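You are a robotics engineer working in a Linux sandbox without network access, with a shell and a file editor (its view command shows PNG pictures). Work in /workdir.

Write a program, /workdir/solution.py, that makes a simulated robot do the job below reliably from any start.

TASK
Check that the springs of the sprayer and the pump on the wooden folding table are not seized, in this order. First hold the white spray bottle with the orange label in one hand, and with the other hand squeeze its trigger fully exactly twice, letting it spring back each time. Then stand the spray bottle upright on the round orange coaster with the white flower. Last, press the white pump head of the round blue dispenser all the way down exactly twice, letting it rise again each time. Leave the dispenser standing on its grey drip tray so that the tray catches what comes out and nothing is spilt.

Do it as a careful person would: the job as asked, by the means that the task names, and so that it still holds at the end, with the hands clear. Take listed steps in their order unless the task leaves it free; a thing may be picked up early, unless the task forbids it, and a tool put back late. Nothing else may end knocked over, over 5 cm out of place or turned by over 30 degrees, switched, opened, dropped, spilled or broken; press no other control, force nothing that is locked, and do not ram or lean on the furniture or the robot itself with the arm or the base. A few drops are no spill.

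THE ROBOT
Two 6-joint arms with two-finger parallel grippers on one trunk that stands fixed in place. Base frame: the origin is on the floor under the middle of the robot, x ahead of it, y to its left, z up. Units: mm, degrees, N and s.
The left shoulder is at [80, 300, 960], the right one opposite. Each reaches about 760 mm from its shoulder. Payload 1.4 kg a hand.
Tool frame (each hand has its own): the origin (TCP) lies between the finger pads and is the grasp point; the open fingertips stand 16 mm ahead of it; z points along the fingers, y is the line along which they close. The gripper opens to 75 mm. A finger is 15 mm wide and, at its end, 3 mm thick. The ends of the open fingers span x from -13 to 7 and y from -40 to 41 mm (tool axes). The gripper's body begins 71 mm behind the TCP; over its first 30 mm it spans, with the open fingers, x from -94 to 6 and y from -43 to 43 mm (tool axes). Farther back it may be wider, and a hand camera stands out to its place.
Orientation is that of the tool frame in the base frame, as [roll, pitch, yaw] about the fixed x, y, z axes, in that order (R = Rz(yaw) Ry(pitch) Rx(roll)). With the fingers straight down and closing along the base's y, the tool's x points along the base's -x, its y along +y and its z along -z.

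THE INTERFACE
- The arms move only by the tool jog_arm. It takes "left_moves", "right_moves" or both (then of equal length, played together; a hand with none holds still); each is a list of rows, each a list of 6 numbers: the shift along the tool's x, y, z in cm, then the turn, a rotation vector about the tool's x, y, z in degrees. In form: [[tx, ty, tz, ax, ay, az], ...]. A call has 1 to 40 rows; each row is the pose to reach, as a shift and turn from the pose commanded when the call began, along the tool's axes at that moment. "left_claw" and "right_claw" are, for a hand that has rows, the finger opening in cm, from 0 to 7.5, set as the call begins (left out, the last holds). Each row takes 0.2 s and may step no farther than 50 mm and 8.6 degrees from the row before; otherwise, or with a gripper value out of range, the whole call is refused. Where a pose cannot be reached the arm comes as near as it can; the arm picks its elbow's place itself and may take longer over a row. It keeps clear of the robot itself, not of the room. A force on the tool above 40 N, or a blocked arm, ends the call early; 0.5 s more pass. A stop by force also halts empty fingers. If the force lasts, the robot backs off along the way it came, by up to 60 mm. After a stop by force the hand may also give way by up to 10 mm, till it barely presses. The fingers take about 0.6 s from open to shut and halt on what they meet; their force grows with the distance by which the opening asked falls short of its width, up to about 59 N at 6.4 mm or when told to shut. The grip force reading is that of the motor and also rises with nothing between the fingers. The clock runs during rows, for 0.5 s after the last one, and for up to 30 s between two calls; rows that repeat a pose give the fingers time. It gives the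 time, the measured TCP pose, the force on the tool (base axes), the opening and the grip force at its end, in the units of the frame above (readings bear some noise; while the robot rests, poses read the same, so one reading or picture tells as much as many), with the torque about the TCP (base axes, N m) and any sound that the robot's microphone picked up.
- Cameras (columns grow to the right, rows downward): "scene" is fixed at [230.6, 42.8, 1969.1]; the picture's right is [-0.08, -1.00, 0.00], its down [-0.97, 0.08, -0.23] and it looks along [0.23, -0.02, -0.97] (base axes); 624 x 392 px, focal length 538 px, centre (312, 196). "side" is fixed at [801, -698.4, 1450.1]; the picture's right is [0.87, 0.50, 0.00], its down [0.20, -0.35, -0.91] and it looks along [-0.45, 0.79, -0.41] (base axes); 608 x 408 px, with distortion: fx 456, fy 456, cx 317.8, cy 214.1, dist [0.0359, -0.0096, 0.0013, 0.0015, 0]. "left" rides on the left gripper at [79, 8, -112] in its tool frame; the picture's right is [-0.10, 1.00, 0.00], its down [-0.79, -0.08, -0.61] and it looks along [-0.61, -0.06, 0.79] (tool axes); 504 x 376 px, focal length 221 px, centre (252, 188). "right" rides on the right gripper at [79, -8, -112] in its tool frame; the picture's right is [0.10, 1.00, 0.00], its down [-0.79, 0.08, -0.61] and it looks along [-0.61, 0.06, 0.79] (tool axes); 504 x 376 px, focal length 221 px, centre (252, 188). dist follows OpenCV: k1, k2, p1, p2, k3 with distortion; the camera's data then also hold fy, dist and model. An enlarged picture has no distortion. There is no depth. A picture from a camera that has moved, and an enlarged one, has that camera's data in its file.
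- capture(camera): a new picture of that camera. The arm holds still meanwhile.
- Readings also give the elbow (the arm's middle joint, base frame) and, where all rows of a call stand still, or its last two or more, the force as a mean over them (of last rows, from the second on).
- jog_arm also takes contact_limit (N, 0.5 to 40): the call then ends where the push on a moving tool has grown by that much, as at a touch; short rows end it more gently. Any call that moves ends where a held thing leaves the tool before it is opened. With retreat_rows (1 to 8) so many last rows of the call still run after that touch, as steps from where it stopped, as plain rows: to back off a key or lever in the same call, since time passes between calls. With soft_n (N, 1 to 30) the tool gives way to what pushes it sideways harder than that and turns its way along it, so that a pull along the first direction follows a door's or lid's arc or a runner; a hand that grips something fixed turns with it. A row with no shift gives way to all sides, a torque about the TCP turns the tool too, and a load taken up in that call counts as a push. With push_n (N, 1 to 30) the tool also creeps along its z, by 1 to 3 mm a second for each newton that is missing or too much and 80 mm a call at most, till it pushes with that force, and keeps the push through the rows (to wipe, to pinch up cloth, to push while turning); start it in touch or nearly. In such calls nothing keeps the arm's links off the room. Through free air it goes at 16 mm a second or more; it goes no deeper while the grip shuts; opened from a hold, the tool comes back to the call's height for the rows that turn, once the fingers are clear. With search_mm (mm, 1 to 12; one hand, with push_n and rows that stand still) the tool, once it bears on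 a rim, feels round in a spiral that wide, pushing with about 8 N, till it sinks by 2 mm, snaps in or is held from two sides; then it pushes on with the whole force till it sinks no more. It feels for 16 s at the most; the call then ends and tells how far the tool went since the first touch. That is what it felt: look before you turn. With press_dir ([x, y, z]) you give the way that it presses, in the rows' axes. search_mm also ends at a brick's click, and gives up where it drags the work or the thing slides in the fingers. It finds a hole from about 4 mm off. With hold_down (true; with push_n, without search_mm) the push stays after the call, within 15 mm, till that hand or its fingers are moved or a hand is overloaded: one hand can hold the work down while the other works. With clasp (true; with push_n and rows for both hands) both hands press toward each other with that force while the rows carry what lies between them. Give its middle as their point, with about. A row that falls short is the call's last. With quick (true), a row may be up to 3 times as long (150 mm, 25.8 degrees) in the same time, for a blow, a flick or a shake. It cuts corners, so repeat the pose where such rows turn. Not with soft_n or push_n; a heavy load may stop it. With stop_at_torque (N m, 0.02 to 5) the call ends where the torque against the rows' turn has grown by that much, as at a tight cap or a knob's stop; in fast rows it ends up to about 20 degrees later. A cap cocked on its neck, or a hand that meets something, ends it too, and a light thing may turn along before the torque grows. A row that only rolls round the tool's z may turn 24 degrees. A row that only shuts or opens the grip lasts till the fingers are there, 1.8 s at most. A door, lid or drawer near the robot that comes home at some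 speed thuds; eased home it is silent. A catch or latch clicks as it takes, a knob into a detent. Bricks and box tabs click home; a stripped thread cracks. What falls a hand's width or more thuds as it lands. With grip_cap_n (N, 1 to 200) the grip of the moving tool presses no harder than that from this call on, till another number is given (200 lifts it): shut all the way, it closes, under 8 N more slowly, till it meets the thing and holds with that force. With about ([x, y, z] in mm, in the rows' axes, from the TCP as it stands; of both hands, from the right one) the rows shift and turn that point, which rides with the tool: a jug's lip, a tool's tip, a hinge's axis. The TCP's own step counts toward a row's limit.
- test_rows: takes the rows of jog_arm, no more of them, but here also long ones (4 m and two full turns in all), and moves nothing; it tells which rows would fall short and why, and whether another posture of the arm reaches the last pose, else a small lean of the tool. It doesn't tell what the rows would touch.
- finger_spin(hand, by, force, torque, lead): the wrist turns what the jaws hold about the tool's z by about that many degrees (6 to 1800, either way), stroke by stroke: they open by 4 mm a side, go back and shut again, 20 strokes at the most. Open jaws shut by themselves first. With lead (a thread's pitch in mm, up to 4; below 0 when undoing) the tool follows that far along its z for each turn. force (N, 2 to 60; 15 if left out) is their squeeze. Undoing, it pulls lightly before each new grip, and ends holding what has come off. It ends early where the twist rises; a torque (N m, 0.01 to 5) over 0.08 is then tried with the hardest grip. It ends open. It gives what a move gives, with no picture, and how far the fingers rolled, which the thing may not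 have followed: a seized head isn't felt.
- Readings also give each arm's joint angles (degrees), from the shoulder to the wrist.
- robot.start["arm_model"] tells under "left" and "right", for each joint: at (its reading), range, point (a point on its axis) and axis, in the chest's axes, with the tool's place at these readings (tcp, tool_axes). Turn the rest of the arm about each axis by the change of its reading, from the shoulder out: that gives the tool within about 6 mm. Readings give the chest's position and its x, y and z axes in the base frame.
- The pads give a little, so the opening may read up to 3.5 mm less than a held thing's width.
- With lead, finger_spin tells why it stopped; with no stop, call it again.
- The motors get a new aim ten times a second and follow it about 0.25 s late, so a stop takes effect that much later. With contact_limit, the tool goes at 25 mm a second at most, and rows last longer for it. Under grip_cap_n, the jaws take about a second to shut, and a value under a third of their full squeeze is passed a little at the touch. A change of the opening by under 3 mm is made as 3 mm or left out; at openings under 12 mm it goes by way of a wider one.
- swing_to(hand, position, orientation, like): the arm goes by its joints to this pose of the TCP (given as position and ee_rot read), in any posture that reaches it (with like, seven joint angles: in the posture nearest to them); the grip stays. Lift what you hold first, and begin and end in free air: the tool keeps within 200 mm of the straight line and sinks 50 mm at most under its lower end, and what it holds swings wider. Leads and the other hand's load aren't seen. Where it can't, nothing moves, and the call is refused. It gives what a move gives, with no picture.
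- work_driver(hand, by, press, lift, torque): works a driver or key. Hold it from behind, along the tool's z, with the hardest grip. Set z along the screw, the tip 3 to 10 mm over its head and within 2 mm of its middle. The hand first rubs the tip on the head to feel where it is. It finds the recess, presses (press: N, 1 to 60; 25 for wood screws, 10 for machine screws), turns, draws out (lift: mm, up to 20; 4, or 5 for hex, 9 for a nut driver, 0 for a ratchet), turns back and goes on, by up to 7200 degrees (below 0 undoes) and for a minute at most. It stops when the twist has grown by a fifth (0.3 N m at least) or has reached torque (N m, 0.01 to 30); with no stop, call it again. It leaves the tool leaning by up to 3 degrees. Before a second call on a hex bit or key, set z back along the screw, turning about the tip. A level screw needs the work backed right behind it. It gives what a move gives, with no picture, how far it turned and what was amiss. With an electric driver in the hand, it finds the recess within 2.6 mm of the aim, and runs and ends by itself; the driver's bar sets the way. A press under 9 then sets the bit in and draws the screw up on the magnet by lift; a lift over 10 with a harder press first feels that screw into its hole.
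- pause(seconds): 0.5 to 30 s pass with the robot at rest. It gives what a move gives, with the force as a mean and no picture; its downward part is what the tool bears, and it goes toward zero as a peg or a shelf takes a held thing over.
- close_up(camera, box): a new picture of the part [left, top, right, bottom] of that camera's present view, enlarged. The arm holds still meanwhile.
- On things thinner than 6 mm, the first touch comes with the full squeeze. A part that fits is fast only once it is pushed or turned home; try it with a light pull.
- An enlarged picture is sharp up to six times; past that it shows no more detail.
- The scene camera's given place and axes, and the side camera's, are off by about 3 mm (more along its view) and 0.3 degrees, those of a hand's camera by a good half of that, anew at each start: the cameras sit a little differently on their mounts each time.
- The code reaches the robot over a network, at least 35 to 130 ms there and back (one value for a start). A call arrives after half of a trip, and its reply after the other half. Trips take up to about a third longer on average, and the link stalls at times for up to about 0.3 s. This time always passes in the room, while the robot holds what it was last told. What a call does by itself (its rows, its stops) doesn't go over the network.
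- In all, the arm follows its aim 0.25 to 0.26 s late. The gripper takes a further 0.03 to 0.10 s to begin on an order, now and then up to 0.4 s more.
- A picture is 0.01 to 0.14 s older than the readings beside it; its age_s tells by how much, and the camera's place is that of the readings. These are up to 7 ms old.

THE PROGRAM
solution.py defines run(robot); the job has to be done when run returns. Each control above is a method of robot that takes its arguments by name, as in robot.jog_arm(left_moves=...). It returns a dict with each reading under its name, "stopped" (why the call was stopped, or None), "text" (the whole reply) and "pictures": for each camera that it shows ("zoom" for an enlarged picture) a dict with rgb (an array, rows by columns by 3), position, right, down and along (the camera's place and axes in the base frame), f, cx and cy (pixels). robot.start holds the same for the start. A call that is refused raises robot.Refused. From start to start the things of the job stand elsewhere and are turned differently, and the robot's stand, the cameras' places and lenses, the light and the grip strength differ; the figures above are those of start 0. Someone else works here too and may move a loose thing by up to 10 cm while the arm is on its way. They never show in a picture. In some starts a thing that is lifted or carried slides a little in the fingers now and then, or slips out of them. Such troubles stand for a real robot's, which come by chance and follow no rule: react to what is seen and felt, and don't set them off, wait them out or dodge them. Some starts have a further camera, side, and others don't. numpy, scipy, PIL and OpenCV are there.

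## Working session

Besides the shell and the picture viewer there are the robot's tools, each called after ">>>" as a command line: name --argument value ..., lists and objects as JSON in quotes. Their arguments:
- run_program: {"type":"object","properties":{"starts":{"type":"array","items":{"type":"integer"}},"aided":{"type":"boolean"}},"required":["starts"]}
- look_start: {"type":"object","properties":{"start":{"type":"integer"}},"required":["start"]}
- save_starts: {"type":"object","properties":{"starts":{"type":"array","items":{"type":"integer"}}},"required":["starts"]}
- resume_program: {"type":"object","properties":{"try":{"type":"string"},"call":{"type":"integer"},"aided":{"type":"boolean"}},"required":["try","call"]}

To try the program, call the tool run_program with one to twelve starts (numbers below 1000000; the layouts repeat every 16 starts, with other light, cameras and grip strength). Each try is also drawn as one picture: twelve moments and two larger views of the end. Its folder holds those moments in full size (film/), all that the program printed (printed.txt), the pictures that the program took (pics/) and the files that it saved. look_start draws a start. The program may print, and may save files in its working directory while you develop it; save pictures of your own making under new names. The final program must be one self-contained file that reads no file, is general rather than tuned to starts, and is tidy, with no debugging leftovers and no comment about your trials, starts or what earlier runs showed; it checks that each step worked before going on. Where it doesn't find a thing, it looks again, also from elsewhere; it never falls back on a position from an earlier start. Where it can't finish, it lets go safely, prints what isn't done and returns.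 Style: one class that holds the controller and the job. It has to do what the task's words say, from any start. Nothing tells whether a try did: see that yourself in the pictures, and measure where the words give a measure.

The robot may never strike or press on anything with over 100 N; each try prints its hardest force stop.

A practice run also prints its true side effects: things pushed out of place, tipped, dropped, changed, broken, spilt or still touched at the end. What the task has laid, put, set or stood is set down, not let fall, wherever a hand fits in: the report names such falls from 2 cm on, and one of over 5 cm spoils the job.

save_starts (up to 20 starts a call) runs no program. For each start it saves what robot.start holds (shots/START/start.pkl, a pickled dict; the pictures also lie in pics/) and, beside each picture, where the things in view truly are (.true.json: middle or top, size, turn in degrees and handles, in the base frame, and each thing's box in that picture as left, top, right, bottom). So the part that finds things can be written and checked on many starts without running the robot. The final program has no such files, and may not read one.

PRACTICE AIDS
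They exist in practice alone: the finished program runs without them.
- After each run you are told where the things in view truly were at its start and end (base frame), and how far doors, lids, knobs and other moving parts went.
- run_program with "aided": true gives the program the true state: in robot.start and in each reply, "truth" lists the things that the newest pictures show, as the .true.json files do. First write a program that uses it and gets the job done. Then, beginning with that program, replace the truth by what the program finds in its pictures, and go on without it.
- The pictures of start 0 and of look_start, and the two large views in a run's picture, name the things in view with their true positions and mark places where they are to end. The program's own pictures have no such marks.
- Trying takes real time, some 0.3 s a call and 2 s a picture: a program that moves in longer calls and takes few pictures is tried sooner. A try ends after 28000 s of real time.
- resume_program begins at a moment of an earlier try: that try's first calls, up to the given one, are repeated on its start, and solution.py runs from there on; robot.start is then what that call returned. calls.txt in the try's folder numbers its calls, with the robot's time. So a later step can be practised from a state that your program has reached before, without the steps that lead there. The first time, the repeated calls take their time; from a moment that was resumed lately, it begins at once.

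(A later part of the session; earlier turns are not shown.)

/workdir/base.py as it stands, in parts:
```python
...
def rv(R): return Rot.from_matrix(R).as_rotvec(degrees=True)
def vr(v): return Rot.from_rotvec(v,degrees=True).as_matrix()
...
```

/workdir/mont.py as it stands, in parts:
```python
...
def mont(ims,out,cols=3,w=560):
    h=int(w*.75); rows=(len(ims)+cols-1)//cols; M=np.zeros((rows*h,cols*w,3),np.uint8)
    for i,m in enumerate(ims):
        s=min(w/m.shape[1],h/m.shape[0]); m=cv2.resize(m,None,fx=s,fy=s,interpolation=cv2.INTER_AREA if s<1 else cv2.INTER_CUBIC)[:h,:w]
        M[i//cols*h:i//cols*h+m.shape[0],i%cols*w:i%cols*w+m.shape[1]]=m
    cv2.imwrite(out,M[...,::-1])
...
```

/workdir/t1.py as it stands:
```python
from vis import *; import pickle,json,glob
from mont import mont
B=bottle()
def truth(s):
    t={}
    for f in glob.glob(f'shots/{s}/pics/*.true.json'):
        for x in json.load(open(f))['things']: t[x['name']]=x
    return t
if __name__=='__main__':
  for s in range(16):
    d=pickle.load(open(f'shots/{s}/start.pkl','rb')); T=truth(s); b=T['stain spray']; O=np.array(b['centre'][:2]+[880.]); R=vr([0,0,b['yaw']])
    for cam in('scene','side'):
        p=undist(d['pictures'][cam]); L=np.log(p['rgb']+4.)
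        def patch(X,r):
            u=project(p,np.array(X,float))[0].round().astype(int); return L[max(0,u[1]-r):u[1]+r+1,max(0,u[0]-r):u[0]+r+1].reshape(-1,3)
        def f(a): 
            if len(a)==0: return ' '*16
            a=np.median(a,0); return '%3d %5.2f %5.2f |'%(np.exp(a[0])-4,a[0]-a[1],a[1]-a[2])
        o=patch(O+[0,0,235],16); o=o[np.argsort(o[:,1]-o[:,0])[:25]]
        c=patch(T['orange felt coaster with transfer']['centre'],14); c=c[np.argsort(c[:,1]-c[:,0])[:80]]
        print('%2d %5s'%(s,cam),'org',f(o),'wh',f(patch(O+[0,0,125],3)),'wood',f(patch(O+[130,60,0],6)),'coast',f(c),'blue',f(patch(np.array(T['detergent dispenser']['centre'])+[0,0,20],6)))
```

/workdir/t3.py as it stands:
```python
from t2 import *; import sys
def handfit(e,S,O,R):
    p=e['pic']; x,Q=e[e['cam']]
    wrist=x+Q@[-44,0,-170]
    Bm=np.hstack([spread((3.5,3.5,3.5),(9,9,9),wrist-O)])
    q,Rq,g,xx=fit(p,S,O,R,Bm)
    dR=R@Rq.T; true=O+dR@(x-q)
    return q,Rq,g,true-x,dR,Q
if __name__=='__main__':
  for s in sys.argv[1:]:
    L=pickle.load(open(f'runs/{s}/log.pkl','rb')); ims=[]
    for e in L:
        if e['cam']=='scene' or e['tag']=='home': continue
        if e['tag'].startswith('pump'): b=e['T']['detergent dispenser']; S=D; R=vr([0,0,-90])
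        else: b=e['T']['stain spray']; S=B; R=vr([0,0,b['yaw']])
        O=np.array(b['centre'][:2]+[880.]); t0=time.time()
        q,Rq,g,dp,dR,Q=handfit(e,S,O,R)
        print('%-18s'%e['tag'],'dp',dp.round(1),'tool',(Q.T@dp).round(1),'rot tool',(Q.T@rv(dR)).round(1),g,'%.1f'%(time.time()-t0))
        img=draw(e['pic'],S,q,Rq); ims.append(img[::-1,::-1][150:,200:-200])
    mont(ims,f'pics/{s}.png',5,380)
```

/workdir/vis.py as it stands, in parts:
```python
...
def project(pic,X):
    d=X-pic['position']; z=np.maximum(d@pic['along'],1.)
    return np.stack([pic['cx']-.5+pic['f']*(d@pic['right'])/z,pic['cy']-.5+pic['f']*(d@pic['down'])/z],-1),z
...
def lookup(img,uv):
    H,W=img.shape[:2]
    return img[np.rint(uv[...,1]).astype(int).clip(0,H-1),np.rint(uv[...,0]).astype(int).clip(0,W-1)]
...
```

View /workdir/pics/005_start13.png

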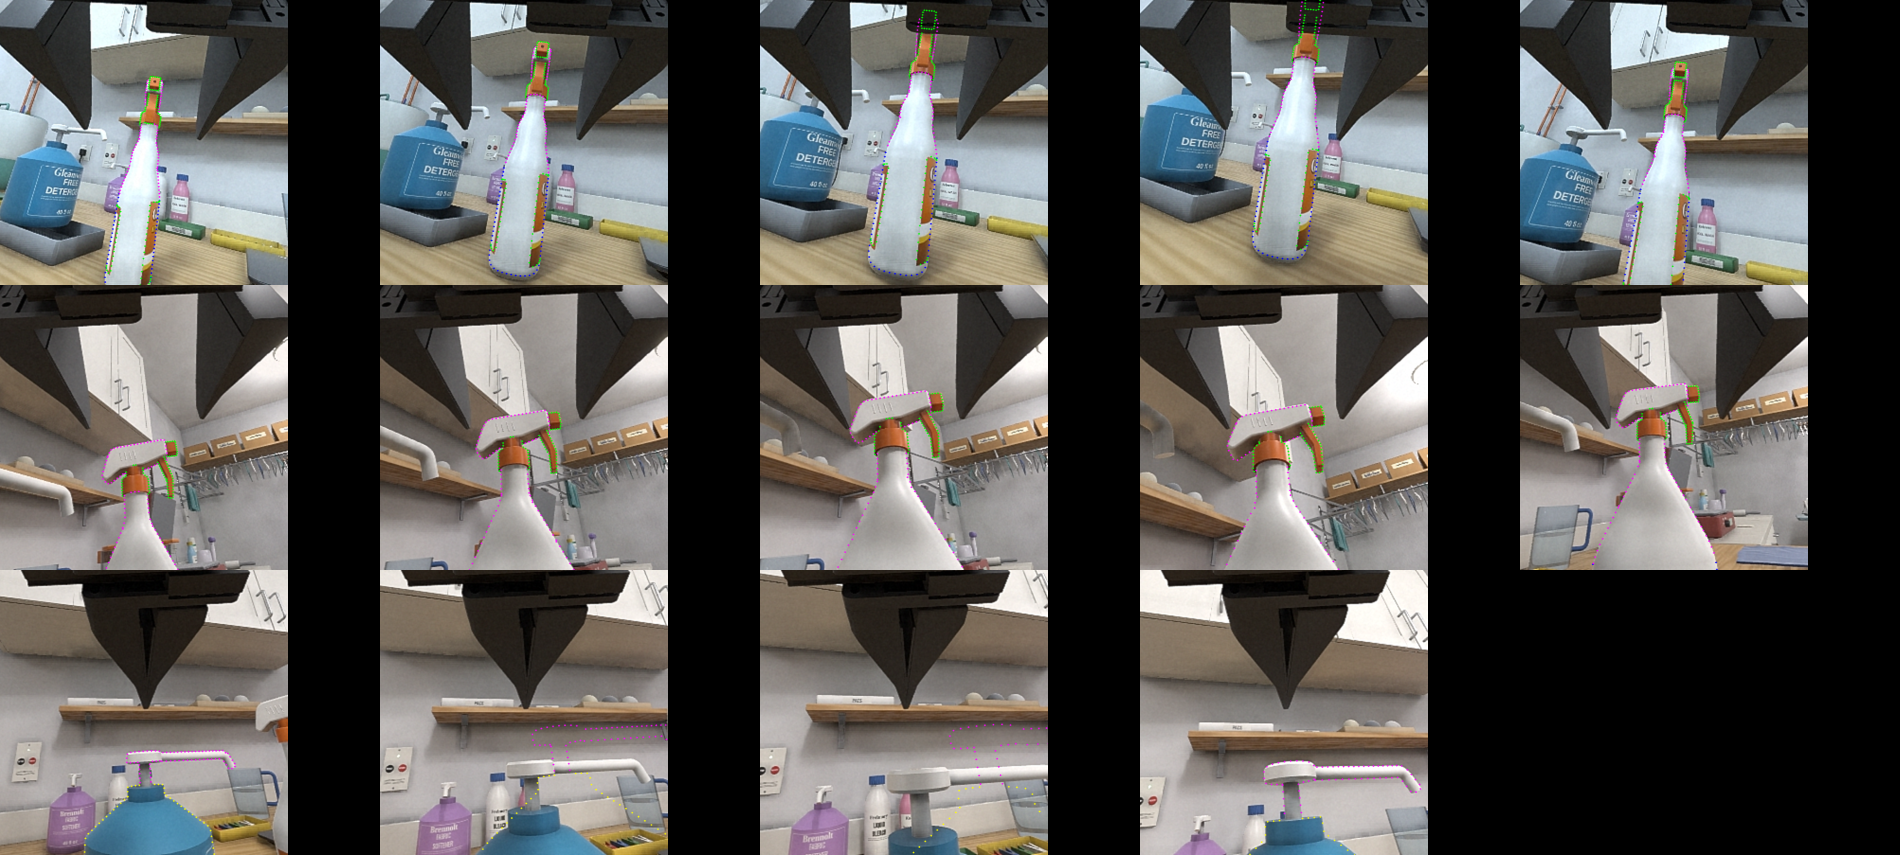

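```bash
cd /workdir; cat > t5.py <<'E'
from t3 import *; from kin import Arm
for r,s in(('005_start13',13),('005_start4',4)):
    L=pickle.load(open(f'runs/{r}/log.pkl','rb')); d=pickle.load(open(f'shots/{s}/start.pkl','rb'))
    for h in('left','right'):
        A=Arm(d['arm_model'][h]); rows=[]
        for e in L:
            if e['cam']!=h or e['tag']=='home': continue
            if e['tag'].startswith('pump'): b=e['T']['detergent dispenser']; S=D; R=vr([0,0,-90])
            else: b=e['T']['stain spray']; S=B; R=vr([0,0,b['yaw']])
            q,Rq,g,dp,dR,Q=handfit(e,S,np.array(b['centre'][:2]+[880.]),R); g=np.array(g).sum(0)
            if g[0]<.55*g[1]: continue
            x,Qq,P,ax=A.fk(np.array(e['q'][h])[A.k]); J=np.vstack([np.radians(np.cross(ax,x-P)).T,2*ax.T])
            rows.append((J,np.r_[dp,2*rv(dR)],e['tag'],(x-e[h][0]).round(1),rv(Qq@Q.T).round(1)))
        J=np.vstack([a[0] for a in rows]); y=np.concatenate([a[1] for a in rows]); dq=np.linalg.solve(J.T@J+np.eye(6)*.5,J.T@y); print(r,h,dq.round(1))
        for a in rows: print('  ',a[2],((a[1]-a[0]@dq)/[1,1,1,2,2,2]).round(1),'fk-read',a[3],a[4])
E
python3 t5.py
cat > t6.py <<'E'
from t2 import *
ims=[]
for s in range(16):
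    d=pickle.load(open(f'shots/{s}/start.pkl','rb')); T=truth(s); p=d['pictures']['scene']
    X=np.stack(np.meshgrid(np.arange(900,250,-4.),np.arange(450,-650,-4.),[880.],indexing='ij'),-1)[:,:,0]
    uv=project(p,X)[0]; rgb=lookup(cv2.GaussianBlur(p['rgb'],(0,0),1.5),uv); L=np.log(rgb+4.); f=np.dstack([L[...,0]-L[...,1],L[...,1]-L[...,2],L[...,1]])
    near=np.linalg.norm(X[...,:2]-T['stain spray']['centre'][:2]-[60,0],axis=-1)<130
    ref=np.median(f[near&(f[...,0]>.1)&(f[...,0]<.3)],0); e=f-ref
    ok=(abs(e[...,0])<.07)&(abs(e[...,1])<.1)&(e[...,2]>-.35)&(e[...,2]<.25)
    m=rgb.copy(); m[ok]=m[ok]//2+np.array([0,120,0],np.uint8); ims.append(m)
mont(ims,'pics/a.png',4,400)
E
python3 t6.py
```

```text
005_start13 left [-1.3 -1.4  1.9 -0.8 -3.3  1.5]
   trig 150 220 0 [-1.2  2.2  2.   0.6  0.4  0.5] fk-read [-0.1 -0.3  0.2] [-0.  -0.1 -0. ]
   trig 100 210 0 [-0.3  1.4 -0.2  0.7  0.4 -0. ] fk-read [0.1 0.3 0.3] [ 0.  -0.1  0.1]
   trig 70 205 0 [-0.3  0.5 -1.6  0.7  0.3 -0.1] fk-read [ 0.5  0.5 -0.1] [0.  0.  0.1]
   trig 70 205 -10 [-1.  -1.6 -2.2  0.6  0.2 -0.5] fk-read [-0.2  0.2  0. ] [0.  0.  0.1]
   trig 100 210 10 [-1.3 -1.1 -1.5  0.7  0.5  0.2] fk-read [0.1 0.1 0.3] [-0.  -0.1 -0. ]
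   pump 120 240 15 [ 0.2 -0.3  2.9  0.1 -0.7  1. ] fk-read [-0.   0.3 -0. ] [ 0. -0. -0.]
   pump 60 245 5 [ 0.9 -0.1  0.9  0.2 -1.8  0.6] fk-read [-0.  -0.1 -0.2] [ 0. -0. -0.]
005_start13 right [ 1.6 -2.8  3.4 -3.2  2.8 -2.3]
   body 190 150 20 [ 0.2 -0.3  5.1 -0.1  0.  -0.2] fk-read [ 0.   0.3 -0.1] [-0. -0.  0.]
   body 150 120 20 [-1.5 -0.3 -0.1  0.1 -0.3 -0.1] fk-read [ 0.3 -0.3 -0.1] [ 0. -0.  0.]
   body 110 105 20 [-1.7 -0.5 -2.3  0.  -0.3  0. ] fk-read [-0.2 -0.1 -0.3] [-0.   0.1  0. ]
   body 110 105 30 [-1.4  0.1 -3.3  0.4 -0.7 -0.1] fk-read [-0.1  0.2 -0.2] [-0.   0.1 -0.1]
   body 150 120 10 [ 1.7 -0.1  0.6  0.1 -0.7  0.1] fk-read [-0.2 -0.2 -0.4] [0. 0. 0.]
005_start4 left [-0.4  2.8 -2.1  3.8  0.4 -1.4]
   trig 150 220 0 [ 2.7  2.1 -2.2  0.7  0.1 -0.3] fk-read [0.  0.1 0.1] [-0.  0. -0.]
   trig 100 210 0 [ 2.8  4.  -1.   0.7  0.1 -0.8] fk-read [ 0.2 -0.2  0. ] [-0. -0. -0.]
   trig 70 205 0 [ 1.8  3.2 -0.7  0.6  0.2 -0.3] fk-read [ 0.  -0.  -0.7] [ 0.   0.1 -0. ]
   trig 70 205 -10 [ 0.5  2.1 -0.4  0.7  0.2  0. ] fk-read [-0.2 -0.4  0.6] [-0.  0. -0.]
   trig 100 210 10 [ 2.2  1.9 -1.9  0.4  0.1 -1.4] fk-read [ 0.3 -0.1  0. ] [ 0.  -0.  -0.1]
   pump 120 240 15 [-2.1 -4.3 -2.  -0.2 -0.6  0.9] fk-read [ 0.   0.2 -0.1] [ 0. -0.  0.]
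   pump 60 245 15 [-1.2 -4.   1.6 -0.3 -0.8  0.6] fk-read [ 0.2  0.5 -0.8] [0.1 0.1 0. ]
   pump 16 250 15 [-2.8 -3.3  4.2 -0.5 -1.   1.5] fk-read [0.1 0.  0.4] [-0.1 -0.1  0. ]
   pump 60 245 5 [ 1.8 -4.1  1.1 -0.1  0.1 -0.1] fk-read [-0.2 -0.4  0.3] [-0.   0.  -0.1]
005_start4 right [ 0.2 -0.3  1.6 -2.  -0.1 -1.5]
   body 190 150 20 [-0.9 -1.2  1.7  0.1 -0.2 -0.2] fk-read [-0.2  0.2 -0.2] [-0.   0.  -0.1]
   body 150 120 20 [-0.7 -1.1 -1.3  0.3 -0.5 -0. ] fk-read [-0.1  0.6  0.8] [ 0.1 -0.1 -0. ]
   body 110 105 20 [ 0.4 -0.3 -1.6  0.3 -0.4 -0.1] fk-read [-0.3 -0.  -0.1] [-0.   0.1  0. ]
   body 110 105 30 [-0.5 -0.5 -0.2  0.3 -0.5  0.2] fk-read [ 0.3 -0.1 -0.2] [-0.1  0.   0. ]
   body 150 120 10 [ 1.   2.9  0.5  0.  -0.1  0. ] fk-read [ 0.4 -0.4  0.5] [ 0.1 -0.1 -0.1]
```

View /workdir/pics/a.png

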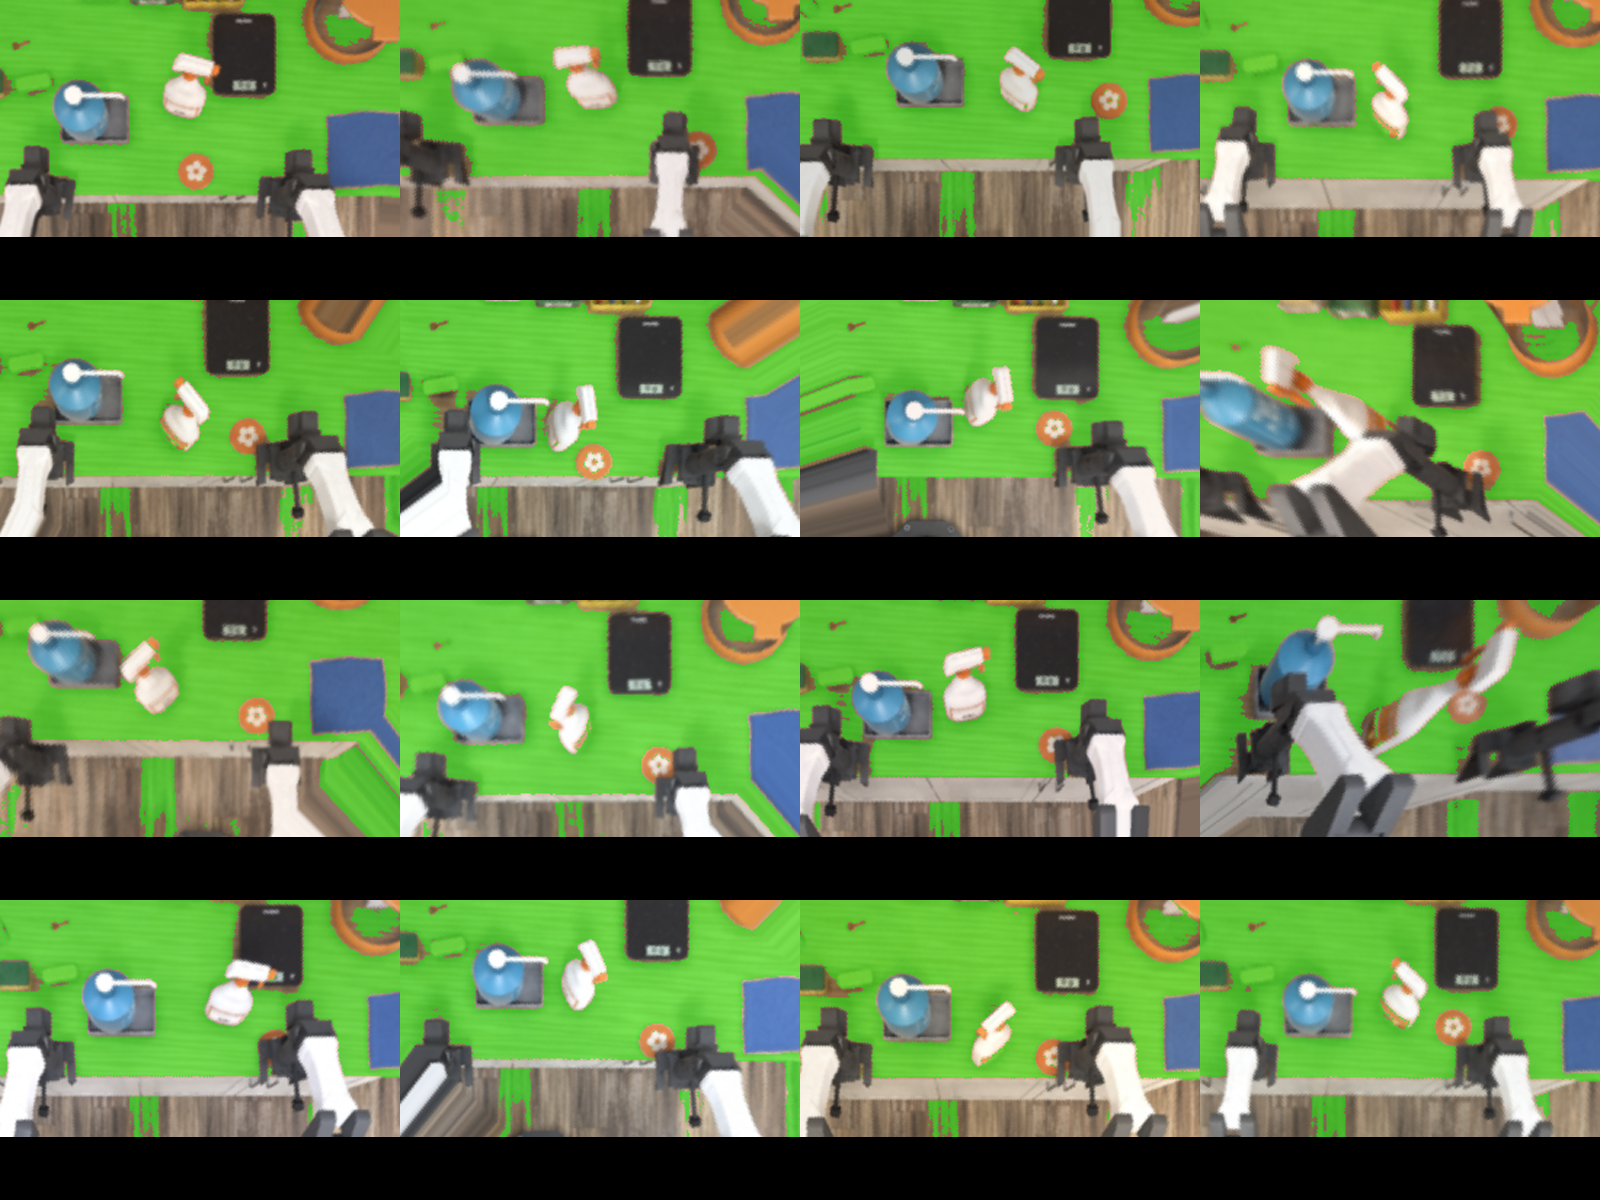

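```bash
cd /workdir && ls && cat vis.py && cat kin.py && cat base.py
```

```text
base.py
calib.py
kin.py
mont.py
pics
rect.py
runs
shots
solution.py
start0
summ.py
t1.py
t2.py
t3.py
t4.py
t5.py
t6.py
vis.py
import numpy as np, cv2
from scipy.spatial import ConvexHull
from scipy.spatial.transform import Rotation as Rot
from scipy.ndimage import map_coordinates
WHITE,ORANGE,BLUE,ANY=0,1,2,3
def rv(R): return Rot.from_matrix(R).as_rotvec(degrees=True)
def vr(v): return Rot.from_rotvec(v,degrees=True).as_matrix()
def unit(v): return v/(np.linalg.norm(v,axis=-1,keepdims=True)+1e-9)
def lathe(*rings):
    a=np.linspace(0,2*np.pi,32,endpoint=False); out=[]
    for z,rx,*rest in rings:
        ry,e=rest if rest else (rx,2)
        k=(abs(np.cos(a))**e+abs(np.sin(a))**e)**(-1/e)
        out.append(np.c_[rx*k*np.cos(a),ry*k*np.sin(a),np.full(32,z)])
    return np.vstack(out)
def slab(half,bevel,*xz):
    xz=np.array(xz,float); e=unit(np.roll(xz,-1,0)-xz); inward=unit(e-np.roll(e,1,0))
    return np.array([[x,s*y,z] for pts,y in((xz,half-bevel),(xz+bevel*inward,half)) for x,z in pts for s in(-1,1)])
DIM=dict(a=53.0,b=29.0,e=2.71,fx=49.1,f0=8.3,f1=97.1,kx=45.3,k0=14.9,k1=84.5,a0=48.7,b0=27.7,a1=49.5,b1=27.0,a2=44.7,b2=24.3,a3=34.3,b3=21.0,a4=23.6,b4=20.5,a5=17.1,b5=16.9,rn=13.8,rc=16.5,c0=206.4,c1=224.8,rs=11.0,hw=12.1,hx=-44.2,hz0=246.8,hz1=268.0,hz2=264.3,hx3=29.3,hx4=34.0,tx=39.9,tz=224.3,uz=235.0,uz2=236.7,nw=7.8,nx=-57.8,nz0=250.1,nz1=265.2,tw=6.8,t1=-39.6,t2=-31.0,t3=-39.7,t4=-47.1,t5=-38.6,t6=-43.9,tk=218.8,tb=199.1,R=62.0,R0=55.9,z1=37.5,z2=129.6,z3=160.9,Rn=19.9,z4=169.8,Rs=6.0,z5=194.8,Rh=20.0,sr=4.8,sz=198.9,sz2=197.7,sx=103.8,ex=112.3,ez=182.9)
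def label(side,half,low,high):
    a,b,e=DIM['a'],DIM['b'],DIM['e']
    y=lambda x: side*b*(1-min(.999,abs(x/a))**e)**(1/e)
    P=[(x,y(x),z) for x in np.linspace(4-half,half-4,14) for z in(low,high)]; N=[(0,0,-1),(0,0,1)]*14
    for x in(-half,half):
        for z in np.linspace(low+4,high-4,14): P.append((x,y(x),z)); N.append((x*.01,y(x*1.01)-y(x),0))
    return np.array(P),unit(np.array(N))
def bottle(pull=0.):
    from types import SimpleNamespace as NS
    m=NS(**DIM); piv=np.array([-33,0,248.]); T=vr([0,-pull,0]); a,b,e=m.a,m.b,m.e
    tr=[(p-piv)@T.T+piv for p in(slab(m.tw,1,(m.t1,247),(m.t2,244),(m.t3,m.tk-1),(m.t4,m.tk)),slab(m.tw,1,(m.t4,m.tk+1),(m.t3,m.tk+1),(m.t5,m.tb),(m.t6,m.tb)))]
    r=[(0,m.a0,m.b0,e),(5,a,b,e),(100,a,b,e),(110,m.a1,m.b1,e),(120,m.a2,m.b2,2.5),(140,m.a3,m.b3,2.3),(160,m.a4,m.b4,2.1),(172,m.a5,m.b5,2),(181,m.rn),(m.c0,m.rn)]
    return Shape([(ANY,lathe(*r[:3])),(WHITE,lathe(*r[2:6])),(WHITE,lathe(*r[5:8])),(WHITE,lathe(*r[7:9])),(WHITE,lathe(*r[8:])),
      (ORANGE,lathe((m.c0,m.rc),(m.c1-1,m.rc),(m.c1+1,m.rc-2))),(ORANGE,lathe((m.c1+1,m.rs),(238,m.rs))),
      (WHITE,slab(m.hw,2.5,(m.hx,m.hz0),(m.hx,m.hz1-2),(m.hx+2,m.hz1),(24,m.hz2),(m.hx3,262),(m.hx4,252),(17,m.uz),(-11,m.uz2))),
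      (WHITE,slab(m.hw,2.5,(m.hx4-1,255),(m.tx,231),(m.tx-1.5,m.tz+1),(m.tx-5.5,m.tz),(15,m.uz+1))),
      (ORANGE,slab(m.nw,1,(m.nx,m.nz0),(m.nx,m.nz1),(m.hx,m.nz1),(m.hx,m.nz0)))]+[(ORANGE,p) for p in tr],[label(-1,m.fx,m.f0,m.f1),label(1,m.kx,m.k0,m.k1)])
def tube(r,*xz): return np.vstack([lathe((0,r))[:,[2,0,1]]@vr([0,-np.degrees(np.arctan2(xz[1][1]-xz[0][1],xz[1][0]-xz[0][0])),0]).T+[x,0,z] for x,z in xz])
def dispenser(down=0.):
    from types import SimpleNamespace as NS
    m=NS(**DIM); d=[0,0,down]
    return Shape([(BLUE,lathe((30,m.R0),(m.z1,m.R),(m.z2,m.R),(m.z3,m.Rn))),(BLUE,lathe((m.z3,m.Rn),(m.z4,m.Rn))),(WHITE,lathe((m.z4,m.Rs),(m.z5-down,m.Rs))),
      (WHITE,lathe((m.z5,m.Rh),(203,m.Rh),(205,m.Rh-2))-d),(WHITE,tube(m.sr,(18,m.sz),(m.sx,m.sz2))-d),(WHITE,tube(m.sr,(m.sx,m.sz2),(m.ex,m.ez))-d)])
class Shape:
    def __init__(s,parts,labels=()):
        s.parts=parts; s.labels=labels; s.planes=[np.unique(ConvexHull(v).equations.round(5),axis=0) for c,v in parts]
    def hits(s,eye,X):
        """ray parameter at which the rays eye->X enter each part (inf: miss)"""
        out=[]
        for E in s.planes:
            den=(X-eye)@E[:,:3].T; t=-(E[:,:3]@eye+E[:,3])/np.where(abs(den)<1e-9,1e-9,den)
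            a=np.where(den<0,t,0).max(1); b=np.where(den>=0,t,np.inf).min(1)
            out.append(np.where(a<b,a,np.inf))
        return np.array(out)
    def outline(s,pic,p,R,gap=3.):
        """visible outline points (own frame), outward directions (own frame), colours"""
        eye=R.T@(pic['position']-p); P=[];N=[];K=[]
        for k,(c,v) in enumerate(s.parts):
            ahead=unit(v.mean(0)-eye); u=unit(np.cross(ahead,[.3,.5,.8])); d=v-eye
            uv=(d@np.c_[u,np.cross(ahead,u)])/np.maximum(d@ahead,1)[:,None]
            h=v[cv2.convexHull(uv.astype('f4'),returnPoints=False)[:,0]]; e=np.roll(h,-1,0)-h
            n=unit(np.cross(e,h-eye)); n*=np.sign(((h-v.mean(0))*n).sum(1))[:,None]
            L=np.r_[0,np.cumsum(np.linalg.norm(np.cross(e,unit(h-eye)),axis=1))]
            g=gap*(1 if c==ORANGE else 1.5)
            a=np.arange(g/2,L[-1],g); i=np.searchsorted(L,a)-1
            P.append(h[i]+e[i]*((a-L[i])/(L[i+1]-L[i]))[:,None]); N.append(n[i]); K.append(np.full(len(i),k))
        P,N,K=map(np.concatenate,(P,N,K)); col=np.array([c for c,v in s.parts]); tint=col%ANY
        tin,tout=s.hits(eye,P-N),s.hits(eye,P+1.5*N)
        ok=(tin.argmin(0)==K)&(np.isinf(tout.min(0))|((tint[tout.argmin(0)]!=tint[K])&(tout.min(0)>.99)))
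        out=[(P[ok],N[ok],col[K][ok])]
        for P,N in s.labels:
            ray=unit(P-eye); across=N-ray*(N*ray).sum(1)[:,None]
            ok=((1-s.hits(eye,P).min(0))*np.linalg.norm(P-eye,axis=1)<2)&(np.linalg.norm(across,axis=1)>.3)
            out.append((P[ok],unit(across[ok]),np.full(ok.sum(),ORANGE)))
        return tuple(map(np.concatenate,zip(*out)))
def project(pic,X):
    d=X-pic['position']; z=np.maximum(d@pic['along'],1.)
    return np.stack([pic['cx']-.5+pic['f']*(d@pic['right'])/z,pic['cy']-.5+pic['f']*(d@pic['down'])/z],-1),z
def undist(p):
    if 'dist' not in p: return p
    K=np.array([[p['f'],0,p['cx']-.5],[0,p['fy'],p['cy']-.5],[0,0,1]]); K2=K.copy(); K2[1,1]=p['f']
    q={k:v for k,v in p.items() if k not in('dist','fy')}; q['rgb']=cv2.undistort(p['rgb'],K,np.array(p['dist'],float),None,K2); return q
def draw(pic,shape,p,R,s=2,img=None,col=None):
    m=cv2.resize(pic['rgb'],None,fx=s,fy=s,interpolation=cv2.INTER_CUBIC) if img is None else img
    P,N,C=shape.outline(pic,p,R)
    for u,c in zip((project(pic,P@R.T+p)[0].clip(-999,9999)+.5)*s-.5,C): cv2.circle(m,tuple(int(a*16) for a in u),20,col or [(255,0,255),(0,255,0),(255,255,0),(0,0,255)][c],-1,cv2.LINE_AA,4)
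    return m
def ramp(a,lo,hi): return np.clip((a-lo)/(hi-lo),0,1)
def layers(pic,blur=0):
    """white, orange, blue, nothing, then the log of red, green and blue"""
    if 'layers' not in pic:
        r,g,b=np.moveaxis(cv2.GaussianBlur(pic['rgb'].astype('f4'),(0,0),.6)+4,2,0)
        rg,gb=np.log(r/g),np.log(g/b)
        pic['layers']=np.stack([ramp(np.maximum(abs(rg+gb),2*abs(rg)),.42,.18)*ramp(g,55,105),
            ramp(rg,.24,.46)*ramp(gb,0,.15)*ramp(r,25,40),ramp(-rg,.12,.4)*ramp(-gb,-.05,.05)*ramp(b,25,40),0*r,*np.log([r+25,g+25,b+25])],-1).astype('f4')
    return cv2.GaussianBlur(pic['layers'],(0,0),blur) if blur else pic['layers']
def lookup(img,uv):
    H,W=img.shape[:2]
    return img[np.rint(uv[...,1]).astype(int).clip(0,H-1),np.rint(uv[...,0]).astype(int).clip(0,W-1)]
def match(pic,maps,outline,ps,Rs,reach):
    P,N,C=outline
    a,b=(lookup(maps,project(pic,(P+s*reach*N)@np.swapaxes(Rs,-1,-2)+ps[:,None])[0]) for s in(-1,1))
    d=a-b; tint=d[:,np.arange(len(C)),C]; edge=ramp(np.linalg.norm(d[...,4:],axis=-1),.03,.4)
    return (tint*np.where(C==WHITE,.5,1)+.5*edge*np.isin(C,(WHITE,ANY))).mean(1)
def search(pic,shape,marks,places,turns,keep=3):
    maps=layers(pic,1.); wide=cv2.dilate(maps[...,:3],np.ones((7,7))); H,W=maps.shape[:2]
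    M,MC=np.array([m for c,m in marks],float),[c for c,m in marks]; found=[]
    for R in turns:
        uv=project(pic,places[:,None]+M@R.T)[0]
        ok=places[(lookup(wide,uv)[:,np.arange(len(MC)),MC]>.5).all(1)&((uv>0)&(uv<[W,H])).all((1,2))]
        cell=(ok[:,:2]//150)@[1,100]
        for c in np.unique(cell):
            ps=ok[cell==c]; s=match(pic,maps,shape.outline(pic,ps.mean(0),R,5),ps,R,4)
            found.append((s.max(),ps[s.argmax()],R))
    return sorted(found,key=lambda f:-f[0])[:keep]
def edges(pic,outline,p,R,span):
    P,N,col=outline; maps=layers(pic); H,W=maps.shape[:2]; X=P@R.T+p; i=np.arange(len(P))
    uv,z=project(pic,X); n=project(pic,X+N@R.T)[0]-uv; size=np.maximum(1,np.linalg.norm(n,axis=1)*.6); n=unit(n)
    t=np.arange(-span-3,span+3.1,.5); line=(uv[:,None]+(size[:,None]*t)[...,None]*n[:,None]).astype('f4')
    own=np.dstack([cv2.remap(np.ascontiguousarray(maps[...,c]),line,None,cv2.INTER_LINEAR,borderMode=cv2.BORDER_REPLICATE) for c in range(4)])[i,:,col]
    rgb=cv2.remap(pic['rgb'].astype('f4'),line,None,cv2.INTER_LINEAR,borderMode=cv2.BORDER_REPLICATE)
    at=lambda v,k: v[:,6+k:v.shape[1]-6+k]
    tint=np.clip(at(own,-5)+at(own,-3)-at(own,3)-at(own,5),0,2)/2
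    step=np.linalg.norm(at(rgb,-2)+at(rgb,-1)-at(rgb,1)-at(rgb,2),axis=2)/(rgb.mean((1,2))[:,None]+30)/2
    gate=tint+np.choose(col,[.4,.05,.05,.8])[:,None]; t=t[6:-6]
    j=(np.sqrt(step)*gate*np.exp(-.5*(t/span)**2)).argmax(1)
    near=np.maximum(step-.7*step[i,j][:,None],0)*(abs(t-t[j][:,None])<=1.5)
    seen=((uv>3)&(uv<[W-4,H-4])).all(1)&(z>20)&(rgb[:,:6].max((1,2))>55)
    return uv,n,size,(near@t)/(near.sum(1)+1e-9)*size,seen*ramp(step[i,j],.03,.12)*np.minimum(gate[i,j],1),seen
def fit(pic,shape,p,R,B,wide=True):
    """B: 6 x k; columns: one sigma of (turn about p in degrees, shift in mm)"""
    rng=np.random.default_rng(0); k=B.shape[1]; x=np.zeros(k); C=np.eye(k)*1.5
    def pose(x): t=x@B.T; return p+t[...,3:],vr(t[...,:3])@R
    for i in range(10 if wide else 0):
        q,Q=pose(x); out=shape.outline(pic,q,Q,5)
        xs=rng.multivariate_normal(x,C,1000); ps,Rs=pose(xs)
        uv,z=project(pic,out[0][::8]@np.swapaxes(Rs[:100],1,2)+ps[:100,None]); scale=pic['f']/np.median(z)
        s=np.clip(np.median(uv.std(0))/4,1,6)
        score=match(pic,layers(pic,s),out,ps,Rs,min(7,max(1.5,s/scale)))
        best=xs[np.argsort(score/max(score.max(),.02)*-60+(xs**2).sum(1)/2)[:50]]
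        x,C=best.mean(0),np.cov(best.T)+.15*C
    for span in(6,4,3,2,2):
        q,Q=pose(x); P,N,col=out=shape.outline(pic,q,Q)
        uv,n,size,d,trust,seen=edges(pic,out,q,Q,span)
        J=np.stack([((project(pic,P@b.T+a)[0]-uv)*n).sum(1)/.01 for a,b in(pose(x+.01*e) for e in np.eye(k))],1)
        dx=np.zeros(k)
        for _ in range(5):
            r=(d-J@dx)/size; w=trust/(1+(r/(span/3))**2)/size**2
            A=J.T@(w[:,None]*J)+np.eye(k); dx=np.linalg.solve(A,J.T@(w*d)-x)
        x=x+dx
    good=(trust>.2)&(abs(r)<1)
    return (*pose(x),[(int((good&(col==c)).sum()),int((seen&(col==c)).sum())) for c in np.unique(col)],x)
def spread(turn=(0,0,0),shift=(0,0,0),about=None):
    B=np.diag(np.r_[turn,shift].astype(float))
    if about is not None: B[3:,:3]=np.cross(np.radians(B[:3,:3].T),-about).T
    return B[:,B.any(0)]
import numpy as np,pickle
from scipy.spatial.transform import Rotation as Rot
class Arm:
    def __init__(s,m,chest=np.array([0,0,960.])):
        k=[i for i,a in enumerate(m['axis']) if np.linalg.norm(a)>.5]; s.k=k
        s.at=np.array(m['at'])[k]; s.rng=np.array(m['range'])[k]; s.pt=np.array(m['point'])[k]+chest
        s.ax=np.array(m['axis'])[k]; s.ax/=np.linalg.norm(s.ax,axis=1)[:,None]
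        s.tcp=np.array(m['tcp'])+chest; s.R0=Rot.from_matrix(np.array(m['tool_axes']).T).as_matrix()
    def fk(s,q):
        R=np.eye(3); t=np.zeros(3); P=[];A=[]
        Rs=Rot.from_rotvec(s.ax*np.radians(q-s.at)[:,None]).as_matrix()
        for p,a,r in zip(s.pt,s.ax,Rs):
            P.append(R@p+t);A.append(R@a)
            t=t+R@(p-r@p); R=R@r
        return R@s.tcp+t,R@s.R0,np.array(P),np.array(A)
    def ik(s,p,R,q,margin=3,n=60):
        q=np.array(q,float)
        for i in range(n):
            x,Q,P,A=s.fk(q)
            e=np.r_[p-x,200*Rot.from_matrix(R@Q.T).as_rotvec()]
            if np.linalg.norm(e)<.3: break
            J=np.vstack([np.cross(A,x-P).T,200*A.T])
            d=np.degrees(np.linalg.solve(J.T@J+30*np.eye(6),J.T@e))
            q=np.clip(q+d/max(1,abs(d).max()/20),s.rng[:,0]+margin,s.rng[:,1]-margin)
        return q,np.linalg.norm(e)
def hand(head,tilt,roll=0):
    h,t=np.radians([head,tilt])
    z=np.array([np.cos(h)*np.cos(t),np.sin(h)*np.cos(t),-np.sin(t)]); y=np.array([-np.sin(h),np.cos(h),0])
    return np.column_stack([np.cross(y,z),y,z])@Rot.from_euler('z',roll,degrees=True).as_matrix()
if __name__=='__main__':
    d=pickle.load(open('shots/0/start.pkl','rb'))
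    A={k:Arm(d['arm_model'][k]) for k in('left','right')}
    def rng(a,p,t):
        ok=[]
        for h in range(-130,140,10):
            q,e=a.ik(np.array(p,float),hand(h,t),[0,40,90,-20,90,0])
            if e<1: ok.append(h)
        return (min(ok),max(ok),len(ok)==(max(ok)-min(ok))//10+1) if ok else None
    for p in [(490,-67),(535,22),(570,-65),(637,-140),(654,-33),(638,5),(433,-88),(444,-324),(627,-390)]:
        print(p,'R body',[rng(A['right'],p+(965,),t) for t in(0,20,40)],'R neck',rng(A['right'],p+(1070,),10))
        print('     L',[rng(A['left'],p+(1110,),t) for t in(-15,0,15)], 'L body',rng(A['left'],p+(965,),20))
    for p in [(537,200),(563,150),(670,124),(720,240)]:
        print(p,[(t,rng(A['left'],p+(1100,),t)) for t in(30,45,60,70)])
import numpy as np, pickle, cv2
from scipy.spatial.transform import Rotation as Rot
def aim(head,tilt,roll=0):
    h,t=np.radians([head,tilt])
    z=np.array([np.cos(h)*np.cos(t),np.sin(h)*np.cos(t),-np.sin(t)]); y=np.array([-np.sin(h),np.cos(h),0])
    return np.column_stack([np.cross(y,z),y,z])@Rot.from_euler('z',roll,degrees=True).as_matrix()
def rv(R): return Rot.from_matrix(R).as_rotvec(degrees=True)
def vr(v): return Rot.from_rotvec(v,degrees=True).as_matrix()
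def proj(p,X):
    d=np.array(X)-p['position']; z=d@p['along']
    return np.array([p['cx']+p['f']*(d@p['right'])/z,p['cy']+p['f']*(d@p['down'])/z]),z
class C:
    def __init__(s,robot):
        s.r=robot; s.o=robot.start; s.cmd={h:s.pose(h) for h in('left','right')}; s.log=[]
        s.T={t['name']:t for t in robot.start.get('truth',[])}
    def pose(s,h): return np.array(s.o[h+'_position']),Rot.from_euler('xyz',s.o[h+'_ee_rot'],degrees=True).as_matrix()
    def go(s,step=35,ang=7,hold=0,**k):
        G={h:k.pop(h) for h in('left','right') if h in k}
        n=1
        for h,(p,R) in G.items():
            p0,R0=s.cmd[h]; n=max(n,int(np.ceil(max(np.linalg.norm(p-p0)/step,np.linalg.norm(rv(R0.T@R))/ang))))
        for h,(p,R) in G.items():
            p0,R0=s.cmd[h]; d=np.r_[R0.T@(p-p0)/10,rv(R0.T@R)]
            k[h+'_moves']=[(d*min(1,i/n)).tolist() for i in range(1,n+1+hold)]
        s.o=s.r.jog_arm(**k)
        for h,(p,R) in G.items():
            s.cmd[h]=(np.array(p,float),R); x,Q=s.pose(h)
            print(h,np.round(p),'err',(x-p).round(1),rv(Q@R.T).round(1),'F',s.o[h+'_force'],'w',s.o[h+'_gripper_width'],s.o[h+'_finger_force'],s.o['stopped'] or '')
    def snap(s,cam,X=None,r=100,tag=''):
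        p=s.r.capture(camera=cam)['pictures'][cam]
        if X is not None:
            H,W=p['rgb'].shape[:2]; c,z=proj(p,X); h=r*p['f']/z
            p=s.r.close_up(camera=cam,box=[max(0,int(c[0]-h)),max(0,int(c[1]-h)),min(W,int(c[0]+h)),min(H,int(c[1]+h))])['pictures']['zoom']
        s.log.append(dict(tag=tag,cam=cam,pic=p,left=s.pose('left'),right=s.pose('right'),T=s.T)); pickle.dump(s.log,open('log.pkl','wb'))
        return p
```

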